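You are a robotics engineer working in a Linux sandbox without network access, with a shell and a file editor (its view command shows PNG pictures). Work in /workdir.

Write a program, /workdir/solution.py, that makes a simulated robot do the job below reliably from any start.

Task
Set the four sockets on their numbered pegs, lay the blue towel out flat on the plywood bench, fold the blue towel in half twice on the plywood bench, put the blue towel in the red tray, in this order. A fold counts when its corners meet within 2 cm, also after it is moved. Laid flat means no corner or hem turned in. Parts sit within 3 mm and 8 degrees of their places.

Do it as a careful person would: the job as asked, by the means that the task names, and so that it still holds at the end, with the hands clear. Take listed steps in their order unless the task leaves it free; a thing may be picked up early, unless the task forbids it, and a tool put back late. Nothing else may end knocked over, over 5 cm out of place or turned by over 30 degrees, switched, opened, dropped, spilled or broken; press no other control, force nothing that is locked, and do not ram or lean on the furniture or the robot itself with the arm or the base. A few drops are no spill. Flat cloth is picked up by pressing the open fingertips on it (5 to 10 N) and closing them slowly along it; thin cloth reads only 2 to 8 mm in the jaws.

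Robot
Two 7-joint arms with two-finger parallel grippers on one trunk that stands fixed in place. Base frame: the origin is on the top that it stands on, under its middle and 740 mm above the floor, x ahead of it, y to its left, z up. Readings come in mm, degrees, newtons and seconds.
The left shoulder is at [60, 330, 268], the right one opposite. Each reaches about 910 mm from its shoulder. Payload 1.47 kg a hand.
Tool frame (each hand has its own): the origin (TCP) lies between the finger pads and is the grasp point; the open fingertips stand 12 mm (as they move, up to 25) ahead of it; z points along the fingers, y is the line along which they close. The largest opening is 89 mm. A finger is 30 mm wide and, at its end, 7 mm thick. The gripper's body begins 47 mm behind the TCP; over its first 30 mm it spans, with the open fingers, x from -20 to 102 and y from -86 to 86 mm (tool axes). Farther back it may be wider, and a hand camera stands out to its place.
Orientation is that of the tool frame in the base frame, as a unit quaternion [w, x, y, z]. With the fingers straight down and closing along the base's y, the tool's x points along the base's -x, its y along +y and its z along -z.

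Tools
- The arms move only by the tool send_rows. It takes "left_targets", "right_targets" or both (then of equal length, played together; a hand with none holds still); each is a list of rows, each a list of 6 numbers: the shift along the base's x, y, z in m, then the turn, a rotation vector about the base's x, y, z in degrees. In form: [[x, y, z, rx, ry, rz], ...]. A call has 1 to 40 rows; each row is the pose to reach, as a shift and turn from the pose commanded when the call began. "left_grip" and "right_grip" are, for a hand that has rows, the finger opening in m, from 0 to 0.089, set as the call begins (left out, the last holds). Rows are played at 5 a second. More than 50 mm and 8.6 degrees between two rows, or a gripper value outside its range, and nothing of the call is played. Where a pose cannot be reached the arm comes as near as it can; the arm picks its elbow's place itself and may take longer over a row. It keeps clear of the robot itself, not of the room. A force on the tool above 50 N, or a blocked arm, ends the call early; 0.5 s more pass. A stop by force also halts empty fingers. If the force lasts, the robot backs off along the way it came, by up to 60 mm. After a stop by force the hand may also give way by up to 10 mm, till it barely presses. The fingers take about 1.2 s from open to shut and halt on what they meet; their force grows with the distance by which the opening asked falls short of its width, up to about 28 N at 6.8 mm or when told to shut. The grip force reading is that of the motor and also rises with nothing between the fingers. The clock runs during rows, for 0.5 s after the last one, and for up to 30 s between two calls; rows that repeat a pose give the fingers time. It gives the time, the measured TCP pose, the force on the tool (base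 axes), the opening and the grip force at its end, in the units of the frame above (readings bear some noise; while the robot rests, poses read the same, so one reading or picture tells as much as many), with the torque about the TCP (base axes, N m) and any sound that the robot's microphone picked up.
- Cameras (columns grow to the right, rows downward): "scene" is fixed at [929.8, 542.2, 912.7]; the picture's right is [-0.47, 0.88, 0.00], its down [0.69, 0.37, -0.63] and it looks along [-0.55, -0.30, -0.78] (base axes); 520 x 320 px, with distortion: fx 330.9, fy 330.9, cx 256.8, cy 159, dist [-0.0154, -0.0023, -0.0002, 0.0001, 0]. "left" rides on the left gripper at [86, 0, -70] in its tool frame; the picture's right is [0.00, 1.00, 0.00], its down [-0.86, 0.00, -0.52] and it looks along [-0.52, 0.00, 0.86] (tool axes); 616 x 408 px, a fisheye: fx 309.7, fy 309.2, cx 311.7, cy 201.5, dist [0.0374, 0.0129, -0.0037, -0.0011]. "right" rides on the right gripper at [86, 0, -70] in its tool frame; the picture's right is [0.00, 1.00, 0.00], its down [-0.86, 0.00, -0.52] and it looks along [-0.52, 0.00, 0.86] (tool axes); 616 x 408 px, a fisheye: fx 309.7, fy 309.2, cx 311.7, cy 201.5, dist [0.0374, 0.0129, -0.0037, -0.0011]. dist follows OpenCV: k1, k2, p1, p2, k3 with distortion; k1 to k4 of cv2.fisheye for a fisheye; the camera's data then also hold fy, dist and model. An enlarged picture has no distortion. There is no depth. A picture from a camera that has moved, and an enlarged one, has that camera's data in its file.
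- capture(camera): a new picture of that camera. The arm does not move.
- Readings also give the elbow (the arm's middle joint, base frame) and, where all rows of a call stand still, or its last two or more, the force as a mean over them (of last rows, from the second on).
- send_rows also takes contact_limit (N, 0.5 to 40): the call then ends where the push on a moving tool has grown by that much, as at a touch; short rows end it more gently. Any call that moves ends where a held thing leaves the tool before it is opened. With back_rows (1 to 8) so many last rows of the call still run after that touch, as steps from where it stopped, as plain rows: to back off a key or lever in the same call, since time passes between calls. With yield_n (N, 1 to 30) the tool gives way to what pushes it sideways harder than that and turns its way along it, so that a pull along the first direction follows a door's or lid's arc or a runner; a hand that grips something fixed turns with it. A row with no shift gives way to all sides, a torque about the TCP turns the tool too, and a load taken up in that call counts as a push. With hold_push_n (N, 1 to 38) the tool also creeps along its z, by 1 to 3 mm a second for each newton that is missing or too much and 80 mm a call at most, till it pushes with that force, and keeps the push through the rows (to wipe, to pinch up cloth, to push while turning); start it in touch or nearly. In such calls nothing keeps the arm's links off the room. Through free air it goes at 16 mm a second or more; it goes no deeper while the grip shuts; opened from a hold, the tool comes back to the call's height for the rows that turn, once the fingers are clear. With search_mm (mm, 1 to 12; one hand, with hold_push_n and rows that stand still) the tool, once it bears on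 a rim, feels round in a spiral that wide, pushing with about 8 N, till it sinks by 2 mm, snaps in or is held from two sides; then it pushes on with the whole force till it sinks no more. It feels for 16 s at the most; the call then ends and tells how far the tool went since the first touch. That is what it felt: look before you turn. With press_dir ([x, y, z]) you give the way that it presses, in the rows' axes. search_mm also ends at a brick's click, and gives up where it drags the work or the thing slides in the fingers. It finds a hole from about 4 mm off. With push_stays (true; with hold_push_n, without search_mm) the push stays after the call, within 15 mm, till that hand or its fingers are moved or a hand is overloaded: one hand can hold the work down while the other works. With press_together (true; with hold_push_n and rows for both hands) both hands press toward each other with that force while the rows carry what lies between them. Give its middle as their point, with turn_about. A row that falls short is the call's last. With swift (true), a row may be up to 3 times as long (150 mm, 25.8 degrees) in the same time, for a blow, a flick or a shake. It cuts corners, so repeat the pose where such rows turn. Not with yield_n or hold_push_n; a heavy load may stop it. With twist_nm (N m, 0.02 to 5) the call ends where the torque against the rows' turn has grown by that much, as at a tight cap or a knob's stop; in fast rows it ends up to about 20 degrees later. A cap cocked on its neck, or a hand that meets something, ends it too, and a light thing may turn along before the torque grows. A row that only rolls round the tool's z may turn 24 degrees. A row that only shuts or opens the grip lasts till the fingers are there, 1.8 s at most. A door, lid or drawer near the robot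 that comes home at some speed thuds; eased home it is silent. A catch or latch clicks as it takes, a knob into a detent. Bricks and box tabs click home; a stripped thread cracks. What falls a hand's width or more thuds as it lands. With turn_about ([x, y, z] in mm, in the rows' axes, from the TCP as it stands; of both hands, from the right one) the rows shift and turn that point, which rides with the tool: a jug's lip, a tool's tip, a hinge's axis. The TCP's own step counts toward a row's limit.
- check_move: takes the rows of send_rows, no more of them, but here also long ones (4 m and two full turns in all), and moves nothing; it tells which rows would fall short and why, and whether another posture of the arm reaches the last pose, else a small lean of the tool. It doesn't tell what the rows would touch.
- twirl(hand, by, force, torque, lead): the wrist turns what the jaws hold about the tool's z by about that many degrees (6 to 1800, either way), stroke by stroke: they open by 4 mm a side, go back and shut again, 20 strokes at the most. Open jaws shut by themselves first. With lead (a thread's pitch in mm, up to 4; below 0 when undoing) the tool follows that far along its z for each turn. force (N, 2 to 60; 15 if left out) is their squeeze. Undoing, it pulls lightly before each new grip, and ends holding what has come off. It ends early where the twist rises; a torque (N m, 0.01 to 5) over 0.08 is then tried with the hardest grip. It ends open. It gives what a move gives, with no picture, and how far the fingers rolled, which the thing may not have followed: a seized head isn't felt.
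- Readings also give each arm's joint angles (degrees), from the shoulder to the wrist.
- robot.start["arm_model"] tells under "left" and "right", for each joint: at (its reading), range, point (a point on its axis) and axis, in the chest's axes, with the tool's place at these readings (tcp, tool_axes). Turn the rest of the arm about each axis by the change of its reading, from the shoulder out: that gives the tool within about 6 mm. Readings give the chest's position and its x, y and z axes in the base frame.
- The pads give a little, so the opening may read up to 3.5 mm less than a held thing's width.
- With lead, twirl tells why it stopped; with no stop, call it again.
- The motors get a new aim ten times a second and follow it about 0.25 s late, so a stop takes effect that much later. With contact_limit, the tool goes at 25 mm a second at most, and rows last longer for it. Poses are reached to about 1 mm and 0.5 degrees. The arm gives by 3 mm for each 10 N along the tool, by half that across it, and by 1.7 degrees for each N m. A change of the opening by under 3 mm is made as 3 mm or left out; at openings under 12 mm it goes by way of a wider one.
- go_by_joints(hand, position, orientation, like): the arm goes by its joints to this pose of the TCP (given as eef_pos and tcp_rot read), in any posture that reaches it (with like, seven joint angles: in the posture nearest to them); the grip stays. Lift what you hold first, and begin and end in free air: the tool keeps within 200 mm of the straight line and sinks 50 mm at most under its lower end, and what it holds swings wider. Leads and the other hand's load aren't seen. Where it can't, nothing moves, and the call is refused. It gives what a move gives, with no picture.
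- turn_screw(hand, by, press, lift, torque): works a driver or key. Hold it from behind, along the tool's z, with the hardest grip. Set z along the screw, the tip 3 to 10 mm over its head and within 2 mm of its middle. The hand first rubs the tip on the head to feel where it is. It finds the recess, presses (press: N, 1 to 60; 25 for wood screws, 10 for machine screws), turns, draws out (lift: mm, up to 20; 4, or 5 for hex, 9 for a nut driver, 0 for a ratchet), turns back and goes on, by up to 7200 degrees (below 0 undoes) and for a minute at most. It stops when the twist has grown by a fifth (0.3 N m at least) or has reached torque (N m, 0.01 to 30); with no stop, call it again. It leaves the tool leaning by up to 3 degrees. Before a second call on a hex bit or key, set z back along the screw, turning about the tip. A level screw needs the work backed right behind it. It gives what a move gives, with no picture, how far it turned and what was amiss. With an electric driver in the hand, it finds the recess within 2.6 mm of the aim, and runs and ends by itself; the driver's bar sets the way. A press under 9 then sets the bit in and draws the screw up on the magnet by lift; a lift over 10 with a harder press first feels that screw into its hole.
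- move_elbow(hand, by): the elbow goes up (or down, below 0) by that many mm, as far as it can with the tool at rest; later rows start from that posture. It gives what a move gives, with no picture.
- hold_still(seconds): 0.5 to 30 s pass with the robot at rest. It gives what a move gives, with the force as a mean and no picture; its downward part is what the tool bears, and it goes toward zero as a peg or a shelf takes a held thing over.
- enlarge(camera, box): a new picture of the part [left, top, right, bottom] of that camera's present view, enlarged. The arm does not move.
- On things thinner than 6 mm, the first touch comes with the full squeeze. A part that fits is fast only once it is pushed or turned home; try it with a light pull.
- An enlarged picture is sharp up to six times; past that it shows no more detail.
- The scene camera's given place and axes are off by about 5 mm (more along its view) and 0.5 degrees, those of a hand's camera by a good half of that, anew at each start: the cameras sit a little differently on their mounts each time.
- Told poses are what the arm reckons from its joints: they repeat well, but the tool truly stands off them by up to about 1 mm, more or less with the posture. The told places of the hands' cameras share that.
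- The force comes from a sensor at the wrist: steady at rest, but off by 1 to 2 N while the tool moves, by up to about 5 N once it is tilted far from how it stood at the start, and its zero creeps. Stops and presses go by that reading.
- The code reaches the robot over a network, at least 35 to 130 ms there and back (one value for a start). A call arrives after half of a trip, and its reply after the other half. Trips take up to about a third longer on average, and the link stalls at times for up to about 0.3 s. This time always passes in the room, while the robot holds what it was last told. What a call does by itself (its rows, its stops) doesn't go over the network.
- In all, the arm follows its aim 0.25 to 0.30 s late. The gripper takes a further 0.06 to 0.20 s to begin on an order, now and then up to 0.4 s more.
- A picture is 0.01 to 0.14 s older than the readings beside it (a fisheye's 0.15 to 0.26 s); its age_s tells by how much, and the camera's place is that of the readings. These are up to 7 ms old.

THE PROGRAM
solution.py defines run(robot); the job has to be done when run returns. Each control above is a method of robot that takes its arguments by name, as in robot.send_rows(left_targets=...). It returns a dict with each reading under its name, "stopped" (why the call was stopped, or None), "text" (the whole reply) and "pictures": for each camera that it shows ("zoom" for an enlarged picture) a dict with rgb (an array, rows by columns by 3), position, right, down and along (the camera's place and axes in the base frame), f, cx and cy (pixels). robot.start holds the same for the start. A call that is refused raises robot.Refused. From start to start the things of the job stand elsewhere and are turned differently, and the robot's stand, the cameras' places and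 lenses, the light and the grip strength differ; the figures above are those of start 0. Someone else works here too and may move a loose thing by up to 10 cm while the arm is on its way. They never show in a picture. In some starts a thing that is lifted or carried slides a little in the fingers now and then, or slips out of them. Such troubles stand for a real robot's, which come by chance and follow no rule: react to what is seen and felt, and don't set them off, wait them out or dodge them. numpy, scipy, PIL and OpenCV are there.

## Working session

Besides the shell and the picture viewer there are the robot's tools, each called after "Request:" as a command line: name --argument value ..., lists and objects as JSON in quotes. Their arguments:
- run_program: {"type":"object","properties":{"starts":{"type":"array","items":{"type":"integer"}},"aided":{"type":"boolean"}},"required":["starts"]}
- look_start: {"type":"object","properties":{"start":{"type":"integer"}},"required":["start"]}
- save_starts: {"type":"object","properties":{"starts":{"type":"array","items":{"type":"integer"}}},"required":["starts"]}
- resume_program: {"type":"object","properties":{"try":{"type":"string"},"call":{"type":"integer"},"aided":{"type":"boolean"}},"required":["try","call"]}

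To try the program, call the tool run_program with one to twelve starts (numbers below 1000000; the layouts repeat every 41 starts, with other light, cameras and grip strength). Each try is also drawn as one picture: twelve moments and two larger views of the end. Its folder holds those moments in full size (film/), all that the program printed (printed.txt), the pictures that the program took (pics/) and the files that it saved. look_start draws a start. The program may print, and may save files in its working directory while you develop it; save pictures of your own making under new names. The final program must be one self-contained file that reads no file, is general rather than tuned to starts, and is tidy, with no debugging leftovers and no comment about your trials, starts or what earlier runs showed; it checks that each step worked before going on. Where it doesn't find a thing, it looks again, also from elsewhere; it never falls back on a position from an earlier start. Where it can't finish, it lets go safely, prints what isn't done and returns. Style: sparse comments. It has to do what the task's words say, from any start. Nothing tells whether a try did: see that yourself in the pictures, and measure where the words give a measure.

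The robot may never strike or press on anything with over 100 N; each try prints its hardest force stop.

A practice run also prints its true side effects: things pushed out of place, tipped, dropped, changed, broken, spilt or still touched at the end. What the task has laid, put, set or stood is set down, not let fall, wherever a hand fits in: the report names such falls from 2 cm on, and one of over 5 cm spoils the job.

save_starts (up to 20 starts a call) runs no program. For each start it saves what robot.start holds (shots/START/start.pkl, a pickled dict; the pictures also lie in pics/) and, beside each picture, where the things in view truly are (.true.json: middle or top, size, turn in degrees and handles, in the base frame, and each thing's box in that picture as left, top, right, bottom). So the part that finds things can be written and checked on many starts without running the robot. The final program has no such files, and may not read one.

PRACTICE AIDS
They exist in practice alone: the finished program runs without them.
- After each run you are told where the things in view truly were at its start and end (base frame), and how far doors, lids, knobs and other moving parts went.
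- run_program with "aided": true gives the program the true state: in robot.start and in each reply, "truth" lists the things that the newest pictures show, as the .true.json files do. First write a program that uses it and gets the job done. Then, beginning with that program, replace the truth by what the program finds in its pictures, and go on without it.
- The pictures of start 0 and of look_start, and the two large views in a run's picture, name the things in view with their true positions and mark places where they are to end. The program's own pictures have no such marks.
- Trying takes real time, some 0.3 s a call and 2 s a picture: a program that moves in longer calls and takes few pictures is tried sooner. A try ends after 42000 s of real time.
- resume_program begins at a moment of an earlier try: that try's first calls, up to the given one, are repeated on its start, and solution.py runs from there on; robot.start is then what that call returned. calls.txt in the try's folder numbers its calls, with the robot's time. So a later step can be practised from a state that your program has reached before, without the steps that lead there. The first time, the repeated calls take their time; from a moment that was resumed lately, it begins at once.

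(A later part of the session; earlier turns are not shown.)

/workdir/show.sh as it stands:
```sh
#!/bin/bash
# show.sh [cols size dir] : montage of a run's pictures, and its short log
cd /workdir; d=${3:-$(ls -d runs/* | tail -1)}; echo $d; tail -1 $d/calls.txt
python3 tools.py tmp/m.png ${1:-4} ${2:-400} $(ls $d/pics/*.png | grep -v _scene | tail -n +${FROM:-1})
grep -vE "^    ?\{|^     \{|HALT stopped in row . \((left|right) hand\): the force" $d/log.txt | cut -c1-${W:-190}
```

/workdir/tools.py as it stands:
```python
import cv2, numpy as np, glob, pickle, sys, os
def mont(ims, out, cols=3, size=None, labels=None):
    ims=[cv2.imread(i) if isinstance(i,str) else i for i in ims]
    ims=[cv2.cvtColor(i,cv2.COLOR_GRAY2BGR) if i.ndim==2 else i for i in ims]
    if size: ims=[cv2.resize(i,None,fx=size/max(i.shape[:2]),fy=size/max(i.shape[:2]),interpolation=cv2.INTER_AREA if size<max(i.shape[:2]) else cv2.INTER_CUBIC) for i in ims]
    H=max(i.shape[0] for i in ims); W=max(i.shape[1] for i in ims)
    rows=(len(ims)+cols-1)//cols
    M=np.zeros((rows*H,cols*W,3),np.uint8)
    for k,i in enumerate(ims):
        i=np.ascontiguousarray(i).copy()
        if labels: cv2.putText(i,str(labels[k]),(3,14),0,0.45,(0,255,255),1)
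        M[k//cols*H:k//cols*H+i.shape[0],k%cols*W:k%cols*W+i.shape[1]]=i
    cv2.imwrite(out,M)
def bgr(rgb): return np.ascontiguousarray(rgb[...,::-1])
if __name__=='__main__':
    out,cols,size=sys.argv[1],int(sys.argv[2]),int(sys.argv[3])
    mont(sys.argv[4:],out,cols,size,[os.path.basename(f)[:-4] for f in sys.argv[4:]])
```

Request:
resume_program --try "runs/026_start17" --call 160 --aided true

```text
start 17: the program ran to its end; ended at 314 s after 52 calls; force stops 0; side effects: none; picture: runs/028_start17/film.png
truly, at the start (base frame, mm): thirteen millimetre socket middle [343.0, -196.0, 19.0], turned -128.0 degrees; seventeen millimetre socket middle [368.0, -134.0, 19.0], turned 174.0 degrees; nineteen millimetre socket middle [84.0, -220.0, 19.0], turned 65.0 degrees; twenty-four millimetre socket middle [267.0, -134.0, 19.0], turned -107.0 degrees; blue towel middle [312.0, 106.0, 16.0], its own corners [[297.0, 49.0, 1.0], [398.0, 173.0, 1.0], [345.0, 195.0, 23.0], [218.0, 18.0, 1.0]], 24% lying open; plywood bench top [150.0, 100.0, 0.0], turned 90.0 degrees; red tray top [301.0, 484.0, 4.0], turned 102.0 degrees
truly, at the end (base frame, mm): thirteen millimetre socket middle [369.0, -302.0, 31.0], turned -180.0 degrees; seventeen millimetre socket middle [316.0, -302.0, 31.0], turned 179.0 degrees; nineteen millimetre socket middle [265.0, -302.0, 31.0], turned 0.0 degrees; twenty-four millimetre socket middle [213.0, -302.0, 31.0], turned -90.0 degrees; blue towel middle [365.0, -36.0, 3.0], its own corners [[205.0, -244.0, 1.0], [249.0, 190.0, 1.0], [520.0, 156.0, -25.0], [498.0, -251.0, 10.0]], 90% lying open; plywood bench top [150.0, 100.0, 0.0], turned 90.0 degrees; red tray top [301.0, 484.0, 4.0], turned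 102.0 degrees
```

```bash
cd /workdir; FROM=3 ./show.sh 4 400
```

```text
runs/028_start17
212 314.0 s enlarge
s towel [[150, -224, 1], [193, 215, 1], [475, 198, 1], [438, -248, 13]] 0.98 16.0
pressed towel [[151, -224, 1], [193, 215, 1], [475, 198, 1], [439, -250, 11]] 0.98 16.0
spread towel [[159, -238, 1], [196, 204, 1], [482, 187, 1], [451, -265, 10]] 0.99 14.0
pinch r t 258.3 [ 440.3 -135.6   26.5] [85. -0.  0.] F [-1.6  0.6  6.6] w 5.9 4.9 q [ 15  14  12 138  -6  28 -54] ez 538.9
held towel [[191, -250, 1], [203, 185, 1], [491, 178, 1], [482, -235, 7]] 0.91 59.0
up r t 261.1 [ 437.4 -138.    71.8] [85.  0.  0.] F [-0.1  0.   0. ] w 2.5 26.7 q [ 14   7  13 138  -3  36 -56] ez 553.1
after towel [[189, -250, 1], [203, 185, 1], [491, 181, 1], [479, -261, 10]] 0.97 13.0
pinch r t 276.0 [445.8 -47.7  26.3] [85.  0.  0.] F [-1.2 -1.5  8.2] w 5.9 2.7 q [ 21  22  15 127 -11  32 -41] ez 520.9
held towel [[201, -246, 1], [221, 179, 1], [508, 169, 1], [493, -252, 10]] 0.89 58.0
up r t 278.2 [445.7 -47.4  71.5] [85.  0.  0.] F [-0.1  0.   0. ] w 4.8 0.2 q [ 19  16  17 126  -7  39 -44] ez 535.9
after towel [[202, -248, 1], [221, 181, 1], [509, 168, 1], [494, -248, 10]] 0.89 27.0
pinch l t 302.1 [462.2  40.5  26.3] [-95.   0.   0.] F [-0.4  0.6  5.6] w 3.9 3.7 q [ 39  24  -3 123   2  34 -60] ez 514.9
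held towel [[205, -244, 1], [249, 190, 1], [521, 141, -22], [498, -251, 11]] 0.87 60.0
up l t 304.8 [460.8  42.8  71.8] [-95.   0.   0.] F [ 0.   0.3 -0.3] w 2.0 27.0 q [ 39  18  -3 123   2  40 -61] ez 532.2
after towel [[205, -244, 1], [249, 190, 1], [520, 156, -25], [498, -251, 10]] 0.9 23.0
```

View /workdir/tmp/m.png

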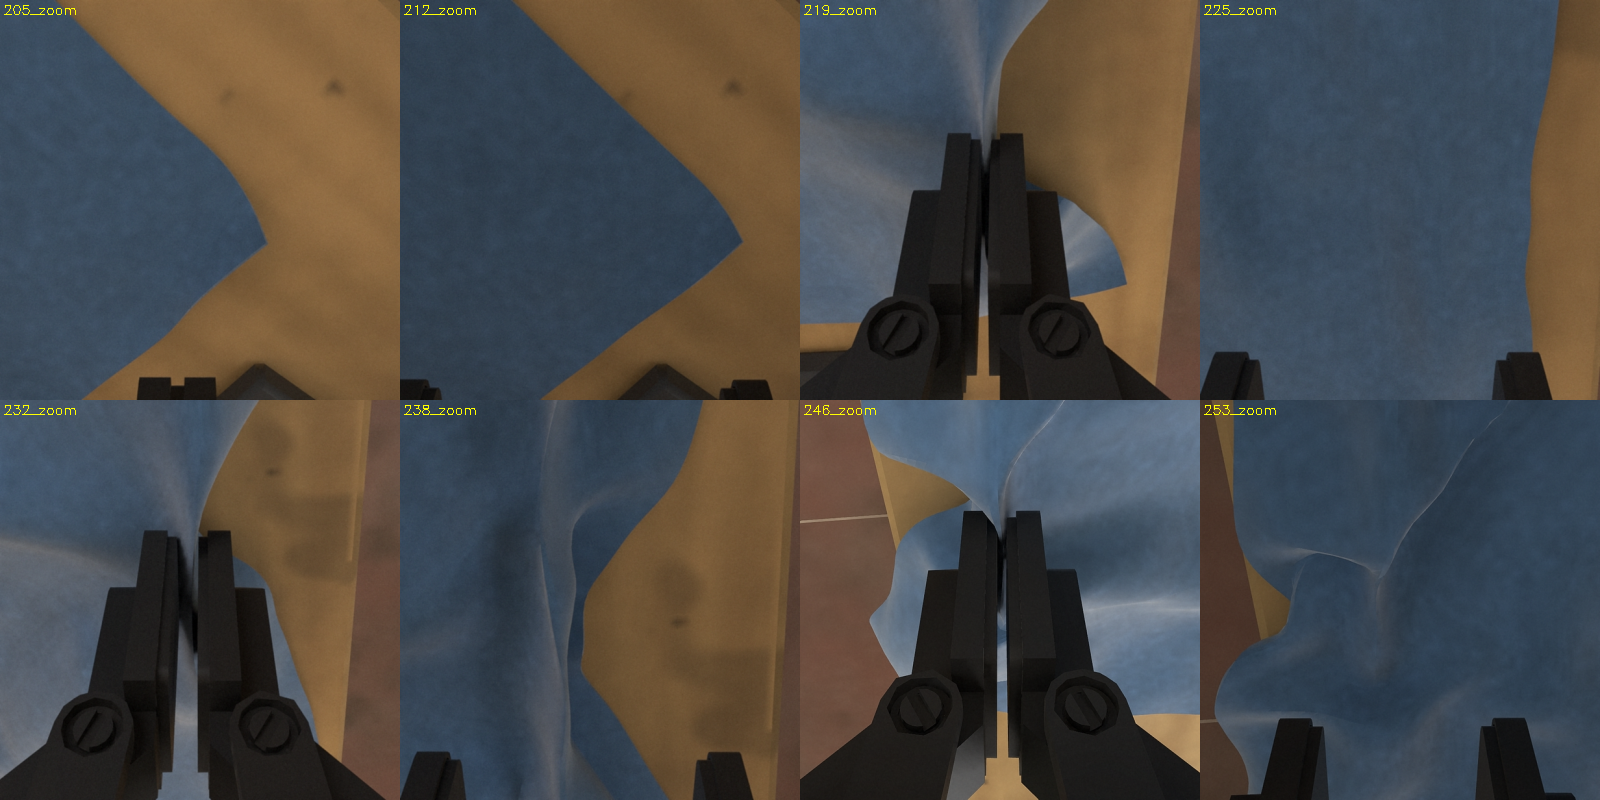

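```bash
cd /workdir && ls && wc -l src/*.py exp/*.py && cat b.sh mk.sh show.sh && cat src/base.py src/arms.py
```

```text
__pycache__
b.sh
exp
last.sh
lib.py
log.txt
mk.sh
pics
runs
shots
show.sh
solution.py
src
start0
t_col.py
t_fing.py
t_fk.py
t_geo.py
t_lay.py
t_rail.py
t_sock.py
t_x.py
tmp
tools.py
  193 src/arms.py
  160 src/base.py
   92 src/bench.py
   87 src/dbg.py
   38 src/edges.py
   84 src/eyes.py
  368 src/sockets.py
  261 src/things.py
    9 exp/e10.py
    7 exp/e11.py
   12 exp/e12.py
   26 exp/e13.py
   19 exp/e14.py
   27 exp/e2.py
   40 exp/e3.py
   26 exp/e4.py
   27 exp/e5.py
   17 exp/e6.py
   14 exp/e7.py
   35 exp/e8.py
   12 exp/e9.py
   57 exp/prim.py
 1611 total
#!/bin/bash
cd /workdir; ./mk.sh src/base.py src/arms.py src/edges.py src/eyes.py src/things.py src/bench.py src/sockets.py "$@"
#!/bin/bash
# usage: mk.sh file...  (concatenate into solution.py)
cd /workdir
: > solution.py
for f in "$@"; do cat $f >> solution.py; printf '\n\n' >> solution.py; done
python3 -m py_compile solution.py
#!/bin/bash
# show.sh [cols size dir] : montage of a run's pictures, and its short log
cd /workdir; d=${3:-$(ls -d runs/* | tail -1)}; echo $d; tail -1 $d/calls.txt
python3 tools.py tmp/m.png ${1:-4} ${2:-400} $(ls $d/pics/*.png | grep -v _scene | tail -n +${FROM:-1})
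grep -vE "^    ?\{|^     \{|HALT stopped in row . \((left|right) hand\): the force" $d/log.txt | cut -c1-${W:-190}
import copy
import itertools
import math

import cv2
import numpy as np
from scipy import ndimage, optimize
from scipy.spatial.transform import Rotation

HANDS = ("left", "right")
OPEN = 89.0
UP = np.array([0.0, 0.0, 1.0])


class Trouble(Exception):
    pass


def other(hand):
    return "right" if hand == "left" else "left"


def wrap(angle, period=360.0):
    return (angle + period / 2) % period - period / 2


def unit(v):
    v = np.asarray(v, float)
    return v / max(np.linalg.norm(v), 1e-9)


def heading(v):
    return math.degrees(math.atan2(v[1], v[0]))


def toward(angle):
    return np.array([math.cos(math.radians(angle)), math.sin(math.radians(angle))])


def at(xy, z):
    return np.array([xy[0], xy[1], z], float)


def dist(a, b):
    return float(np.linalg.norm(np.asarray(a, float) - np.asarray(b, float)))


def across(v):
    return np.array([-v[1], v[0]])


def pose(xy, z, yaw, lean=(0.0, 0.0)):
    """Position, heading of the camera side, and the level direction (degrees long) in which the fingers swing."""
    return np.array([xy[0], xy[1], z, yaw, lean[0], lean[1]], float)


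def swing(lean):
    return Rotation.from_rotvec([lean[1], -lean[0], 0.0], degrees=True)


def tool_rot(p):
    return swing(p[4:]) * Rotation.from_euler("ZX", [p[3], 180.0], degrees=True)


def pose_of(pos, rot, near_yaw):
    fingers = rot.apply(UP)
    lean = unit(fingers[:2]) * math.degrees(math.acos(np.clip(-fingers[2], -1, 1)))
    yaw = heading((swing(lean).inv() * rot).apply([1, 0, 0]))
    return pose(pos, pos[2], near_yaw + wrap(yaw - near_yaw), lean)


def pitched(xy, z, yaw, pitch):
    return pose(xy, z, yaw, pitch * toward(yaw))


def raised(p, by):
    return p + [0, 0, by, 0, 0, 0]


class Picture:
    def __init__(self, data):
        self.data = data
        self.rgb = np.ascontiguousarray(data["rgb"]).astype(np.uint8)
        self.pos = np.array(data["position"], float)
        self.axes = np.array([data["right"], data["down"], data["along"]], float)
        self.f = np.array([data["f"], data.get("fy", data["f"])], float)
        self.c = np.array([data["cx"], data["cy"]], float)
        self.model = data.get("model")
        self.k = np.array(data.get("dist", np.zeros(5)), float)
        self.h, self.w = self.rgb.shape[:2]

    def project(self, points):
        q = (np.asarray(points, float) - self.pos) @ self.axes.T
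        k = self.k
        if self.model == "fisheye":
            r = np.maximum(np.hypot(q[..., 0], q[..., 1]), 1e-9)
            t = np.arctan2(r, q[..., 2])
            t2 = t * t
            bent = t * (1 + t2 * (k[0] + t2 * (k[1] + t2 * (k[2] + t2 * k[3]))))
            uv = q[..., :2] * (np.where(t < 1.4, bent, 9.0) / r)[..., None]
        else:
            uv = q[..., :2] / np.maximum(q[..., 2:], 1e-3)
            r2 = np.minimum((uv ** 2).sum(-1, keepdims=True), 2.0)
            uv = uv * (1 + r2 * (k[0] + r2 * k[1]))
        return uv * self.f + self.c

    def rays(self, pixels):
        uv = (np.asarray(pixels, float) - self.c) / self.f
        bent = np.maximum(np.linalg.norm(uv, axis=-1, keepdims=True), 1e-9)
        k, t = self.k, bent
        for _ in range(8):
            t2 = t * t
            if self.model == "fisheye":
                t = bent / (1 + t2 * (k[0] + t2 * (k[1] + t2 * (k[2] + t2 * k[3]))))
            else:
                t = bent / (1 + t2 * (k[0] + t2 * k[1]))
        if self.model != "fisheye":
            t = np.arctan(t)
        return np.concatenate([uv / bent * np.sin(t), np.cos(t)], -1) @ self.axes

    def on_plane(self, pixels, z):
        d = self.rays(pixels)
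        return self.pos + d * ((z - self.pos[2]) / np.minimum(d[..., 2:], -1e-3))

    def shows(self, points, margin=0):
        uv = self.project(points)
        return ((uv >= margin) & (uv <= np.array([self.w, self.h]) - 1 - margin)).all(-1)

    def sample(self, points, image):
        uv = self.project(points).astype(np.float32)
        return cv2.remap(image, uv[..., 0], uv[..., 1], cv2.INTER_LINEAR)

    def placed(self, pos, axes):
        twin = copy.copy(self)
        twin.pos, twin.axes = pos, axes
        return twin

    def nudged(self, error):
        """Corrected by a shift along the camera's own axes and a roll."""
        turn = Rotation.from_rotvec(error[3] * self.axes[2], degrees=True)
        return self.placed(self.pos + error[:3] @ self.axes, turn.apply(self.axes))


class Grid:
    """A raster on the bench: columns along x, rows along y."""

    def __init__(self, centre, half, step):
        self.step = step
        self.shape = tuple(int(2 * h / step) + 1 for h in np.broadcast_to(half, 2)[::-1])
        self.origin = np.asarray(centre[:2], float) - (np.array(self.shape[::-1]) - 1) * step / 2

    def points(self, z=0.0):
        v, u = np.indices(self.shape)
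        return np.dstack([self.origin[0] + u * self.step, self.origin[1] + v * self.step, np.full(self.shape, z)])

    def xy(self, cells):
        return self.origin + np.asarray(cells, float) * self.step

    def cells(self, xy):
        return (np.asarray(xy, float)[..., :2] - self.origin) / self.step
class Arms:
    """Both arms in absolute terms. Yaw is not wrapped, so that it follows the last joint."""

    def __init__(self, robot):
        self.robot = robot
        self.now = {}
        self.aim = {}
        self.moving = False
        self.note(robot.start)
        model = robot.start["arm_model"]
        self.shoulder = {h: np.array(model[h]["point"][0]) + robot.start["chest position"] for h in HANDS}
        for hand in HANDS:
            sign = -np.sign(model[hand]["axis"][0][2])
            self.aim[hand] = pose(self.pos(hand), 0, self.azimuth(hand, self.pos(hand)) + sign * self.joints(hand)[6])
            self.settle(hand)

    def note(self, reply):
        self.now.update({k: v for k, v in reply.items() if k != "pictures"})
        return reply

    def pos(self, hand):
        return np.array(self.now[hand + "_eef_pos"], float)

    def rot(self, hand):
        w, x, y, z = self.now[hand + "_tcp_rot"]
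        return Rotation.from_quat([x, y, z, w])

    def force(self, hand):
        return np.array(self.now[hand + "_wrist_force"], float)

    def width(self, hand):
        return float(self.now[hand + "_grip_width"])

    def joints(self, hand):
        return np.array(self.now[hand + "_joint angles"], float)

    def outward(self, hand, xy):
        return unit(np.asarray(xy[:2]) - self.shoulder[hand][:2])

    def azimuth(self, hand, xy):
        return heading(self.outward(hand, xy))

    def radius(self, hand, xy):
        return dist(xy[:2], self.shoulder[hand][:2])

    def stretch(self, hand, p):
        """Distance from the shoulder to the wrist."""
        wrist = p[:3] + swing(p[4:]).apply(at(-76 * self.outward(hand, p), 247))
        return dist(wrist, self.shoulder[hand])

    def strain(self, hand, p):
        """How awkward a pose is for the arm."""
        twist, stretch = abs(p[3] - self.azimuth(hand, p)), self.stretch(hand, p)
        apart = min(self.radius(other(hand), p[:3] + swing(p[4:]).apply(UP * back)) for back in (80, 247))
        if twist > 155 or not 130 < stretch < 665 or apart < 228:
            return math.inf
        return ((twist / 100) ** 2 + (max(0, 190 - stretch) / 25) ** 2 + (max(0, stretch - 570) / 40) ** 2
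                + (max(0, 280 - apart) / 30) ** 2 + math.hypot(*p[4:]) / 30)

    def reaching(self, hand, xy, z, yaw=None):
        """Fingers as nearly down as the arm's length allows."""
        yaw = self.aim[hand][3] if yaw is None else yaw
        out = self.outward(hand, xy)
        sense = 1 if self.stretch(hand, pose(xy, z, yaw)) > 400 else -1
        for lean in range(0, 64, 3):
            p = pose(xy, z, yaw, sense * lean * out)
            if 190 < self.stretch(hand, p) < 620:
                break
        return p

    def settle(self, hand):
        """Take the measured pose as the commanded one."""
        self.aim[hand] = pose_of(self.pos(hand), self.rot(hand), self.aim[hand][3])

    def easy_yaw(self, hand, xy, yaw, period=360.0):
        """The equivalent of yaw that keeps the last joint nearest its middle."""
        middle = self.azimuth(hand, xy)
        return middle + wrap(yaw - middle, period)

    def here(self, hand, xy=None, z=None, yaw=None, lean=None):
        now = self.aim[hand]
        return pose(now if xy is None else xy, now[2] if z is None else z,
                    now[3] if yaw is None else yaw, now[4:] if lean is None else lean)

    def rows(self, hand, poses):
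        start = self.aim[hand]
        back = tool_rot(start).inv()
        return [[float(v) for v in np.r_[(p[:3] - start[:3]) / 1000, (tool_rot(p) * back).as_rotvec(degrees=True)]]
                for p in poses]

    def send(self, tracks, grips=None, **options):
        """One call; tracks maps a hand to its poses, row by row. Tells whether it was cut short."""
        for hand, poses in tracks.items():
            options[hand + "_targets"] = self.rows(hand, poses)
        for hand, opening in (grips or {}).items():
            options[hand + "_grip"] = float(np.clip(opening, 0, OPEN)) / 1000
        reply = self.note(self.robot.send_rows(**options))
        self.moving = True
        halt = reply["stopped"] or next((key for key in reply if "out of reach" in key), None)
        for hand, poses in tracks.items():
            self.aim[hand] = np.array(poses[-1], float)
            if halt or "hold_push_n" in options:
                self.settle(hand)
        return halt

    def tracks(self, ways, speed):
        """Rows through the way points of each hand, leg by leg in step."""
        here = {h: self.aim[h] for h in ways}
        tracks = {h: [] for h in ways}
        for leg in range(len(next(iter(ways.values())))):
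            count = 0
            for h in ways:
                step = ways[h][leg] - here[h]
                count = max(count, math.ceil(np.linalg.norm(step[:3]) / min(speed / 5, 48) - 0.01),
                            math.ceil((abs(step[3]) + np.linalg.norm(step[4:])) / 8.4 - 0.01))
            for h in ways:
                tracks[h] += list(np.linspace(here[h], ways[h][leg], count + 1)[1:])
                here[h] = ways[h][leg]
        return {h: t or [ways[h][-1]] for h, t in tracks.items()}

    def way(self, hand, goal, z, start=None):
        """Up to height z, round the arm's own foot, and down."""
        start = self.aim[hand] if start is None else start
        a, b = raised(start, max(0, z - start[2])), raised(goal, max(0, z - goal[2]))
        points, first, last = [a], self.azimuth(hand, a), self.azimuth(hand, b)
        nearest = min(self.radius(hand, p) for p in np.linspace(a, b, 11))
        if nearest < 220 and abs(last - first) > 30:
            for share in np.linspace(0, 1, 2 + int(abs(last - first) / 30))[1:-1]:
                radius = max(230, (1 - share) * self.radius(hand, a) + share * self.radius(hand, b))
                xy = self.shoulder[hand][:2] + radius * toward(first + share * (last - first))
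                points.append(np.r_[xy, (a + share * (b - a))[2:]])
        return points + [b, goal]

    def withdraw(self, hand, z):
        """Up to height z; where that is barred, back along the fingers or away from the robot."""
        for _ in range(4):
            p = self.aim[hand]
            if p[2] > z - 3 or not self.attempt({hand: [self.here(hand, z=z)]}):
                return
            p = self.aim[hand]
            for way in (swing(p[4:]).apply(UP), at(unit(p[:2]), 1), at(self.outward(hand, p), 1),
                        at(self.outward(other(hand), p), 0.3)):
                steps = [p + np.r_[d * way, 0, 0, 0] for d in (10, 20, 30)]
                if self.possible({hand: steps}) and not self.attempt({hand: steps[-1:]}):
                    break

    def possible(self, ways):
        here = {h: self.aim[h] for h in ways}
        tracks = {h: [] for h in ways}
        for leg in zip(*ways.values()):
            if all(np.allclose(p, here[h]) for h, p in zip(ways, leg)):
                continue
            count = 1 + int(max(np.abs(p - here[h])[3:].sum() for h, p in zip(ways, leg)) / 60)
            for h, p in zip(ways, leg):
                tracks[h] += list(np.linspace(here[h], p, count + 1)[1:])
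                here[h] = p
        if not any(tracks.values()):
            return True
        picks = np.unique(np.linspace(0, max(map(len, tracks.values())) - 1, 40).round().astype(int))
        try:
            reply = self.robot.check_move(**{h + "_targets": self.rows(h, np.array(t)[picks]) for h, t in tracks.items()})
        except self.robot.Refused:
            return False
        return not any("fall short" in key for key in reply)

    def attempt(self, ways, speed=240.0, grips=None, **options):
        tracks = self.tracks(ways, speed)
        while True:
            total = len(next(iter(tracks.values())))
            count = 1
            while count < min(40, total) and all(
                    np.abs(t[count][3:] - self.aim[h][3:]).sum() < 170 for h, t in tracks.items()):
                count += 1
            halt = self.send({h: t[:count] for h, t in tracks.items()}, grips, **options)
            if halt or count == total:
                return halt
            tracks, grips = {h: t[count:] for h, t in tracks.items()}, None

    def follow(self, ways, **options):
        halt = self.attempt(ways, **options)
        if halt:
            raise Trouble("a move was cut short: " + halt)

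    def move(self, hand, *way, grip=None, **options):
        self.follow({hand: list(way)}, grips=None if grip is None else {hand: grip}, **options)

    def grip(self, hands, opening, rows=1, **options):
        hands = [hands] if isinstance(hands, str) else hands
        return self.send({h: [self.aim[h]] * rows for h in hands}, {h: opening for h in hands}, **options)

    def wait(self, seconds):
        self.note(self.robot.hold_still(seconds=seconds))
        self.moving = False
```

```bash
cd /workdir && cat src/edges.py src/eyes.py src/things.py
```

```text
def edge_hits(picture, image, points, along, inward, span, signed=True):
    """Searches across each model edge for the steepest step in image (rising toward the inside if signed).

    Gives the pixel found, the edge's normal in the picture and the step's height."""
    uv = picture.project(points)
    tangent = picture.project(points + 0.1 * along) - uv
    tangent /= np.maximum(np.linalg.norm(tangent, axis=1, keepdims=True), 1e-9)
    normal = tangent[:, ::-1] * [-1, 1]
    normal *= np.where(((picture.project(points + 0.1 * inward) - uv) * normal).sum(1) < 0, -1, 1)[:, None]
    scale = picture.f[0] / np.linalg.norm(points - picture.pos, axis=1).mean()
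    steps = np.arange(-int(span * scale) - 3, int(span * scale) + 4)
    profile = 0
    for side in (-2, -1, 0, 1, 2):
        spots = (uv[:, None] + steps[None, :, None] * normal[:, None] + side * tangent[:, None]).astype(np.float32)
        profile = profile + cv2.remap(image, spots[..., 0], spots[..., 1], cv2.INTER_LINEAR) / 5
    slope = ndimage.gaussian_filter1d(profile, 1.0, axis=1, order=1, mode="nearest")
    if not signed:
        slope = np.abs(slope)
    best = 1 + np.argmax(slope[:, 1:-1] * (1 - 0.3 * (steps[1:-1] / steps[-1]) ** 2), axis=1)
    a, b, c = (slope[np.arange(len(uv)), best + i] for i in (-1, 0, 1))
    offset = steps[best] + np.clip((a - c) / np.minimum(2 * (a - 2 * b + c), -1e-6), -0.5, 0.5)
    return uv + offset[:, None] * normal, normal, np.maximum(b, 0) * picture.shows(points, steps[-1])


def outline(corners, count, trim=0.15, sides=None):
    """Points on the sides of a level polygon that runs counter-clockwise, with each side's direction."""
    corners = np.asarray(corners, float)
    points, along = [], []
    for i in range(len(corners)) if sides is None else sides:
        a, b = corners[i], corners[(i + 1) % len(corners)]
        points += [a + t * (b - a) for t in np.linspace(trim, 1 - trim, count)]
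        along += [unit(b - a)] * count
    along = np.array(along)
    return np.array(points), along, np.cross(UP, along)


def square(centre, side, z):
    return [at(np.asarray(centre) + side / 2 * np.array(d), z) for d in ((1, -1), (1, 1), (-1, 1), (-1, -1))]
CAMERA_AT = np.array([86.3, 0.0, -69.1])
CAMERA_AXES = np.array([[0.0, 1.0, 0.0], [-0.8559, 0.0, -0.5172], [-0.5172, 0.0, 0.8559]])
# Outline of an open finger as the hand's camera sees it: from, to, inward (tool axes).
FINGER_EDGES = (((-11.2, 44.4, 11.3), (9.7, 44.4, 11.3), (0, 0, -1)),
                ((-14.2, 44.4, 8.3), (-14.2, 44.4, -18.7), (1, 0, 0)),
                ((16.4, 47.5, 9.8), (16.4, 49.5, 9.8), (0, 0, -1)),
                ((16.4, 50.9, 7.8), (16.4, 50.9, -0.2), (0, -1, 0)))


def tint(rgb):
    """Red and blue against green, on a log scale, so that shade drops out."""
    logs = np.log(np.asarray(rgb, np.float32) + 6)
    return logs[..., ::2] - logs[..., 1:2]


def wood_colour(pictures):
    """The commonest yellowish colour of the top that the robot stands on."""
    spots = Grid((150, 0), (130, 260), 6).points()
    pixels = np.concatenate([p.sample(spots, cv2.blur(p.rgb, (3, 3)))[p.shows(spots)] for p in pictures])
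    pixels = pixels[(pixels.max(1) > 50) & (tint(pixels)[:, 1] < -0.2)]
    tints = tint(pixels)
    middle = np.median(tints, 0)
    for radius in (0.15, 0.1, 0.08):
        near = np.linalg.norm(tints - middle, axis=1) < radius
        middle = np.median(tints[near], 0)
    return np.median(pixels[near], 0)


def mount_error(pictures):
    """How the camera sits on its mount, from the outline of the open fingers."""
    view = pictures[0].placed(CAMERA_AT, CAMERA_AXES)
    image = -60 * np.log(np.mean([p.rgb.max(2) for p in pictures], 0).astype(np.float32) + 10)
    points, along, inward = [], [], []
    for mirror, (a, b, into) in itertools.product(np.array([[1.0, 1, 1], [1, -1, 1]]), FINGER_EDGES):
        points += list(np.linspace(a, b, 7) * mirror)
        along += [unit(np.subtract(b, a)) * mirror] * 7
        inward += [into * mirror] * 7
    points, along, inward = map(np.array, (points, along, inward))
    error = np.zeros(4)
    for span in (8, 6, 3, 1.5, 1):
        found, normal, step = edge_hits(view.nudged(error), image, points, along, inward, span)

        def misfit(e):
            return ((view.nudged(e).project(points) - found) * normal).sum(1) * (step > 2)

        error = optimize.least_squares(misfit, error, loss="cauchy", f_scale=max(span / 3, 0.4)).x
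    return error


class Eyes:
    """Pictures from the hands, with the mount corrected and the colours taken relative to the plywood."""

    def __init__(self, arms):
        self.arms = arms
        self.error, self.wood, self.lens = {}, {}, {}

    def take(self, hand, box=None):
        if self.arms.moving:
            self.arms.wait(0.5)
        robot = self.arms.robot
        reply = robot.capture(camera=hand) if box is None else robot.enlarge(camera=hand, box=box)
        return Picture(self.arms.note(reply)["pictures"][hand if box is None else "zoom"])

    def learn(self, hand, pictures):
        self.error[hand] = mount_error(pictures)
        self.wood[hand] = wood_colour(pictures)
        self.lens[hand] = pictures[0]

    def develop(self, hand, picture):
        picture = picture.nudged(self.error[hand])
        smooth = cv2.GaussianBlur(picture.rgb.astype(np.float32), (0, 0), 0.7)
        picture.light = picture.rgb * (100 / self.wood[hand]).astype(np.float32)
        picture.tint = tint(smooth) - tint(self.wood[hand])
        return picture

    def look(self, hand):
        return self.develop(hand, self.take(hand))

    def zoom(self, hand, point, half):
        rot = self.arms.rot(hand)
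        view = self.lens[hand].placed(self.arms.pos(hand) + rot.apply(CAMERA_AT), rot.apply(CAMERA_AXES))
        reach = min(max(52, half * view.f[0] / dist(point, view.pos)), 200)
        u, v = np.clip(view.nudged(self.error[hand]).project(point), reach, [view.w - reach, view.h - reach])
        return self.develop(hand, self.take(hand, [int(k) for k in (u - reach, v - reach, u + reach, v + reach)]))
SIZES = (13, 17, 19, 24)
RADII = (11.5, 12.5, 14.0, 17.5)
LENGTH, HEX_PLAY = 38.0, 0.15
BAND = (3.2, 15.8)
NUMBER_AT, NUMBER_SIZE = 28.6, (9.1, 7.1)
RAIL_TOP, PEG_TOP, PEG_SIDE, PEG_PITCH = 12.0, 25.5, 9.7, 52.0
TAG_SIDE, TAG_OFFSET = 18.0, 27.0
# Sums of red, green and blue that are nil on plywood and high on the red, yellow, green and blue marks.
DYES = np.array([[1, -1, 0], [0.5, 0.5, -1], [-1, 1, 0], [-1, 0, 1]], np.float32)


def dyed(picture, k):
    a, b = picture.tint[..., 0], picture.tint[..., 1]
    hue = ((a > 0.38) & (b > -0.4), (b < -0.42) & (abs(a) < 0.3),
           (a < -0.33) & (b < 0.16), (b + 0.5 * a > 0.45) & (a < -0.25))[k]
    return hue & (picture.light.max(2) > 22)


def woody(picture):
    return (np.linalg.norm(picture.tint, axis=2) < 0.16) & (picture.light[..., 1] > 25)


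def clothy(picture):
    a, b = picture.tint[..., 0], picture.tint[..., 1]
    return (b - a > 0.72) & (a < -0.2) & (b + 0.5 * a < 0.5) & (picture.light[..., 2] > 40)


def marks(picture, k, z):
    """Small patches of the k-th colour: where each lies at height z, its area, and its pixels."""
    count, labels = cv2.connectedComponents(cv2.dilate(dyed(picture, k).astype(np.uint8), np.ones((3, 3))))
    labels *= dyed(picture, k)
    found = []
    for label, box in enumerate(ndimage.find_objects(labels), 1):
        pixels = np.argwhere(labels[box] == label)[:, ::-1] + [box[1].start, box[0].start]
        place = picture.on_plane(pixels.mean(0), z)
        scale = dist(place, picture.pos) / picture.f[0]
        if len(pixels) >= 4 and scale * picture.f[0] < 900 and 8 < scale * (np.ptp(pixels, axis=0).max() + 1) < 55:
            found.append((place[:2], len(pixels) * scale ** 2, pixels))
    return found


def align(picture, edges, start, slack, spans):
    """Moves a model until its edges lie on the picture's.

    edges(state) gives groups of (image, signed, points, along, inward); slack is how far each number may stray.
    Gives the state and, for each group, the share of its points that found their edge."""
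    state = np.array(start, float)
    for span in spans:
        groups = edges(state, state)
        hits = [edge_hits(picture, *group[:1], *group[2:], span, group[1]) for group in groups]
        found, normal, step = (np.concatenate(part) for part in zip(*hits))
        scale = dist(groups[0][2][0], picture.pos) / picture.f[0]
        weight = np.clip(step * 0.5 - 0.4, 0, 1) * scale
        anchor = state.copy()

        def misfit(s):
            points = np.concatenate([group[2] for group in edges(s, anchor)])
            return np.r_[((picture.project(points) - found) * normal).sum(1) * weight, 0.2 * (s - start) / slack]

        def loss(z):
            rho = np.array([np.log1p(z), 1 / (1 + z), -1 / (1 + z) ** 2])
            rho[:, -len(state):] = [z[-len(state):], np.ones(len(state)), np.zeros(len(state))]
            return rho

        fit = optimize.least_squares(misfit, state, loss=loss, f_scale=max(span / 5, 0.15), max_nfev=12)
        state = fit.x
    good = (np.abs(fit.fun[:len(step)]) < 0.4 * weight / scale) & (step > 1.5)
    return state, [float(part.mean()) for part in np.split(good, np.cumsum([len(g[2]) for g in groups])[:-1])]


class Rail:
    def __init__(self, middle, yaw, lift=0.0):
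        self.middle, self.yaw, self.lift = np.array(middle, float), yaw, lift

    def peg(self, k):
        return self.middle + (k - 1.5) * PEG_PITCH * toward(self.yaw)

    def tag(self, k):
        return self.peg(k) + TAG_OFFSET * across(toward(self.yaw))

    def gap(self, xy):
        """Distance from the rail's plate."""
        along = toward(self.yaw)
        offset = np.asarray(xy)[..., :2] - self.middle - 9 * across(along)
        return np.hypot(np.maximum(abs(offset @ along) - 120, 0), np.maximum(abs(offset @ across(along)) - 31, 0))

    @staticmethod
    def spot(pictures):
        """The row of coloured tags on a dark plate; nearer pictures count for more."""
        seen = [(k, m[0], dist(p.pos, at(m[0], 0))) for p in pictures for k in range(4) for m in marks(p, k, RAIL_TOP)]
        best, votes = None, 0
        for (i, a, _), (j, b, _) in itertools.product(seen, seen):
            if j - i < 2 or abs(dist(a, b) - (j - i) * PEG_PITCH) > 10:
                continue
            along = unit(b - a)
            rail = Rail((a + b) / 2 + (3 - i - j) * PEG_PITCH / 2 * along - TAG_OFFSET * across(along), heading(along))
            near = [(k, far ** -4 / (9 + dist(xy, rail.tag(k)) ** 2)) for k, xy, far in seen if dist(xy, rail.tag(k)) < 10]
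            plate = np.array([[at(rail.peg(k + 0.5), RAIL_TOP) for k in range(3)]])
            dark = any(np.median(p.sample(plate, p.tint)[..., 1]) > 0.2 for p in pictures)
            if dark and len({k for k, _ in near}) > 2 and sum(w for _, w in near) > votes:
                best, votes = rail, sum(w for _, w in near)
        return best

    def refined(self, picture, bare, spans, slack):
        """Fitted to the tags and the bare pegs, with the number of them that matched."""
        images = [picture.light @ DYES[k] for k in range(4)] + [picture.rgb.min(2).astype(np.float32)]
        parts = [(k, self.tag, TAG_SIDE, RAIL_TOP, k) for k in range(4)]
        parts += [(k, self.peg, PEG_SIDE, PEG_TOP, 4) for k in bare]
        turn = Rotation.from_euler("z", self.yaw, degrees=True)
        shapes = []
        for k, place, side, z, image in parts:
            if picture.shows(at(place(k), z), 10):
                points, along, inward = (turn.apply(v) for v in outline(square((0, 0), side, z), 5))
                shapes.append((images[image], points + at(place(k) - self.middle, 0), along, inward))
        if not shapes:
            return self, 0

        def edges(state, _):
            spin = Rotation.from_euler("z", state[2], degrees=True).as_matrix().T
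            return [(image, True, points @ spin + at(state[:2], state[3]), along, inward)
                    for image, points, along, inward in shapes]

        state, shares = align(picture, edges, np.r_[self.middle, 0, self.lift], np.array(slack), spans)
        return Rail(state[:2], self.yaw + state[2], state[3]), sum(share > 0.6 for share in shares)


class Socket:
    """Its foot is the middle of the drive end, its z the axis, and its x points at one of its numbers."""

    def __init__(self, k, foot, rot=None):
        self.k, self.radius = k, RADII[k] * 0.994
        self.foot = np.array(foot, float)
        self.rot = Rotation.identity() if rot is None else rot
        self.axis = self.rot.apply(UP)
        self.middle = self.foot + LENGTH / 2 * self.axis
        self.tilt = math.degrees(math.acos(np.clip(self.axis[2], -1, 1)))

    def yaw(self):
        return heading(self.rot.apply([1, 0, 0]))

    def carried(self, turn, old, new):
        return Socket(self.k, new + turn.apply(self.foot - old), turn * self.rot)

    def facing(self, picture):
        """The side that the camera sees, the way round from there, and how far round it sees."""
        view = picture.pos - self.middle
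        front = view - (view @ self.axis) * self.axis
        return unit(front), np.cross(self.axis, unit(front)), math.acos(min(self.radius / np.linalg.norm(front), 0.9))

    def wall(self, picture, shares, heights):
        front, side, extent = self.facing(picture)
        angles = np.asarray(shares, float)[:, None, None] * extent
        rings = self.radius * (np.cos(angles) * front + np.sin(angles) * side)
        return self.foot + rings + np.asarray(heights, float)[:, None] * self.axis

    def band_match(self, picture, pixels):
        """Slid so that its band covers these pixels, with the overlap."""
        socket = self
        for _ in range(3):
            wall = socket.wall(picture, np.linspace(-1, 1, 15), BAND)
            rim = picture.project(np.r_[wall[:, 0], wall[::-1, 1]]).astype(np.float32)
            moments = cv2.moments(rim)
            if moments["m00"] < 1:
                return socket, 0.0
            middle = np.array([moments["m10"], moments["m01"]]) / moments["m00"]
            seen, drawn = picture.on_plane([pixels.mean(0), middle], wall[4:11, :, 2].mean())
            socket = Socket(self.k, socket.foot + seen - drawn, self.rot)
        canvas = cv2.fillPoly(np.zeros((picture.h, picture.w), np.uint8), [rim.round().astype(np.int32)], 1)
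        both = canvas[pixels[:, 1], pixels[:, 0]].sum()
        return socket, float(both / (canvas.sum() + len(pixels) - both))

    def refined(self, picture, spans, shift, turn):
        """Fitted to its band, flanks and rim, with a mark from 0 to 1; shift and turn say how far it may stray."""
        dye = picture.light @ DYES[self.k]
        grey = 60 * np.log(picture.rgb.astype(np.float32).mean(2) + 20)
        front, side, extent = self.facing(picture)

        def ring(angles, z, sense):
            out = np.cos(angles)[:, None] * front + np.sin(angles)[:, None] * side
            return self.radius * out + z * self.axis, np.cross(self.axis, out), sense * np.tile(self.axis, (len(out), 1))

        def flanks(heights):
            out = np.repeat([math.cos(extent) * front + s * math.sin(extent) * side for s in (1, -1)], len(heights), 0)
            return self.radius * out + np.tile(heights, 2)[:, None] * self.axis, np.tile(self.axis, (len(out), 1)), -out

        arc = np.linspace(-0.8, 0.8, 15) * extent
        beyond = (picture.pos - self.foot) @ self.axis > LENGTH + 10
        rim = np.linspace(0, 2 * math.pi, 37)[1:] if beyond else arc
        groups = [(dye, True, *ring(arc, BAND[0], 1)), (dye, True, *ring(arc, BAND[1], -1)),
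                  (dye, True, *flanks(np.linspace(BAND[0] + 1.5, BAND[1] - 1.5, 5))),
                  (grey, False, *flanks(np.linspace(18, 36, 5))), (grey, False, *ring(rim, LENGTH, -1))]

        def posed(state):
            pivot = self.foot + 10 * self.axis
            return self.carried(Rotation.from_rotvec(state[3:], degrees=True), pivot, pivot + state[:3])

        def edges(state, _):
            socket = posed(state)
            spin = (socket.rot * self.rot.inv()).as_matrix().T
            return [(*g[:2], socket.foot + g[2] @ spin, *g[3:]) for g in groups]

        state, shares = align(picture, edges, np.zeros(6), np.r_[shift, turn], spans)
        return posed(state), float(np.dot(shares, [2, 2, 1, 1, 2]) / 8)

    def fitted(self, picture, spans, shift, turn):
        socket, mark = self.refined(picture, spans, shift, turn)
        socket, number = socket.spun(picture)
        return socket, float(0.8 * mark + 0.2 * np.clip(number / 0.4, 0, 1))

    @staticmethod
    def find(picture, k, near):
        """Standing or lying, on the bench or on the rail."""
        patches = [m for m in marks(picture, k, 12) if m[1] > 25 and dist(m[0], near) < 70]
        best, mark = None, 0.6
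        for place, _, pixels in sorted(patches, key=lambda m: -m[1])[:2]:
            standing = [Socket(k, at(place, z)).band_match(picture, pixels) for z in (0, RAIL_TOP)]
            lying = [Socket(k, at(place, z + RADII[k]), Rotation.from_euler("ZY", [a, 90], degrees=True))
                     for a in range(0, 360, 10) for z in (0, RAIL_TOP)] if standing[0][1] < 0.85 else []
            guesses = standing + [socket.band_match(picture, pixels) for socket in lying]
            for guess, overlap in sorted(guesses, key=lambda g: -g[1])[:8]:
                if overlap > 0.4 and mark < 0.9:
                    slack = ((5, 5, 0.5), (0.5, 0.5, 0.01)) if guess.tilt < 45 else ((5, 5, 0.3), (0.6, 0.6, 10))
                    socket, score = guess.fitted(picture, (3, 1.5, 0.8), *slack)
                    if score > mark:
                        best, mark = socket, score
        return best

    def spun(self, picture):
        """Turned about its axis to match the number on its side and the hexagon, with the number's contrast."""
        grey = cv2.GaussianBlur(np.log(picture.rgb.astype(np.float32) + 20), (0, 0), 0.8)
        front, side, _ = self.facing(picture)
        angles = np.radians(np.arange(-55, 55.1, 0.5))[:, None, None]

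        def radial(turn=0.0):
            return np.cos(angles + turn) * front + np.sin(angles + turn) * side

        def on_number(spots):
            spots = np.asarray(spots, float)[..., None]
            return picture.sample(self.foot + (self.radius + 0.3) * radial() + spots[:, 0] * radial(math.pi / 2)
                                  + (NUMBER_AT + spots[:, 1]) * self.axis, grey)

        frame, _, inward = outline(square((0, 0), 1, 0), 8, 0.1)
        frame, inward = frame[:, :2] * NUMBER_SIZE, inward[:, :2]
        margin = on_number(frame + 0.4 * inward)
        digits = on_number(list(itertools.product(np.linspace(-3.4, 3.4, 25), np.linspace(-2.2, 2.2, 9))))
        border = np.minimum(np.abs(margin - on_number(frame - 0.4 * inward)).max(2), 0.25).mean(1)
        number = digits[..., 1].std(1) - 2 * margin[..., 1].std(1) + 2 * border

        hexagon = 0
        if (picture.pos - self.foot) @ self.axis > LENGTH + 10:
            flats = []
            for turn in np.radians(np.arange(0, 360, 30)):
                line = self.foot + LENGTH * self.axis + radial(turn + math.pi / 2) * (
                    SIZES[self.k] * np.r_[-0.26:-0.14:4j, 0.14:0.26:4j])[:, None]
                inner, outer = (picture.sample(line + radial(turn) * (SIZES[self.k] / 2 + HEX_PLAY + d), grey)
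                                for d in (-0.25, 0.25))
                flats.append(np.minimum(np.abs(outer - inner).max(2), 0.3).mean(1))
            hexagon = np.maximum(np.mean(flats[::2], 0), np.mean(flats[1::2], 0))
        best = int(np.argmax(ndimage.gaussian_filter1d(number + hexagon, 2)))
        x = radial()[best, 0]
        return Socket(self.k, self.foot, Rotation.from_matrix(np.c_[x, np.cross(self.axis, x), self.axis])), number[best]
```

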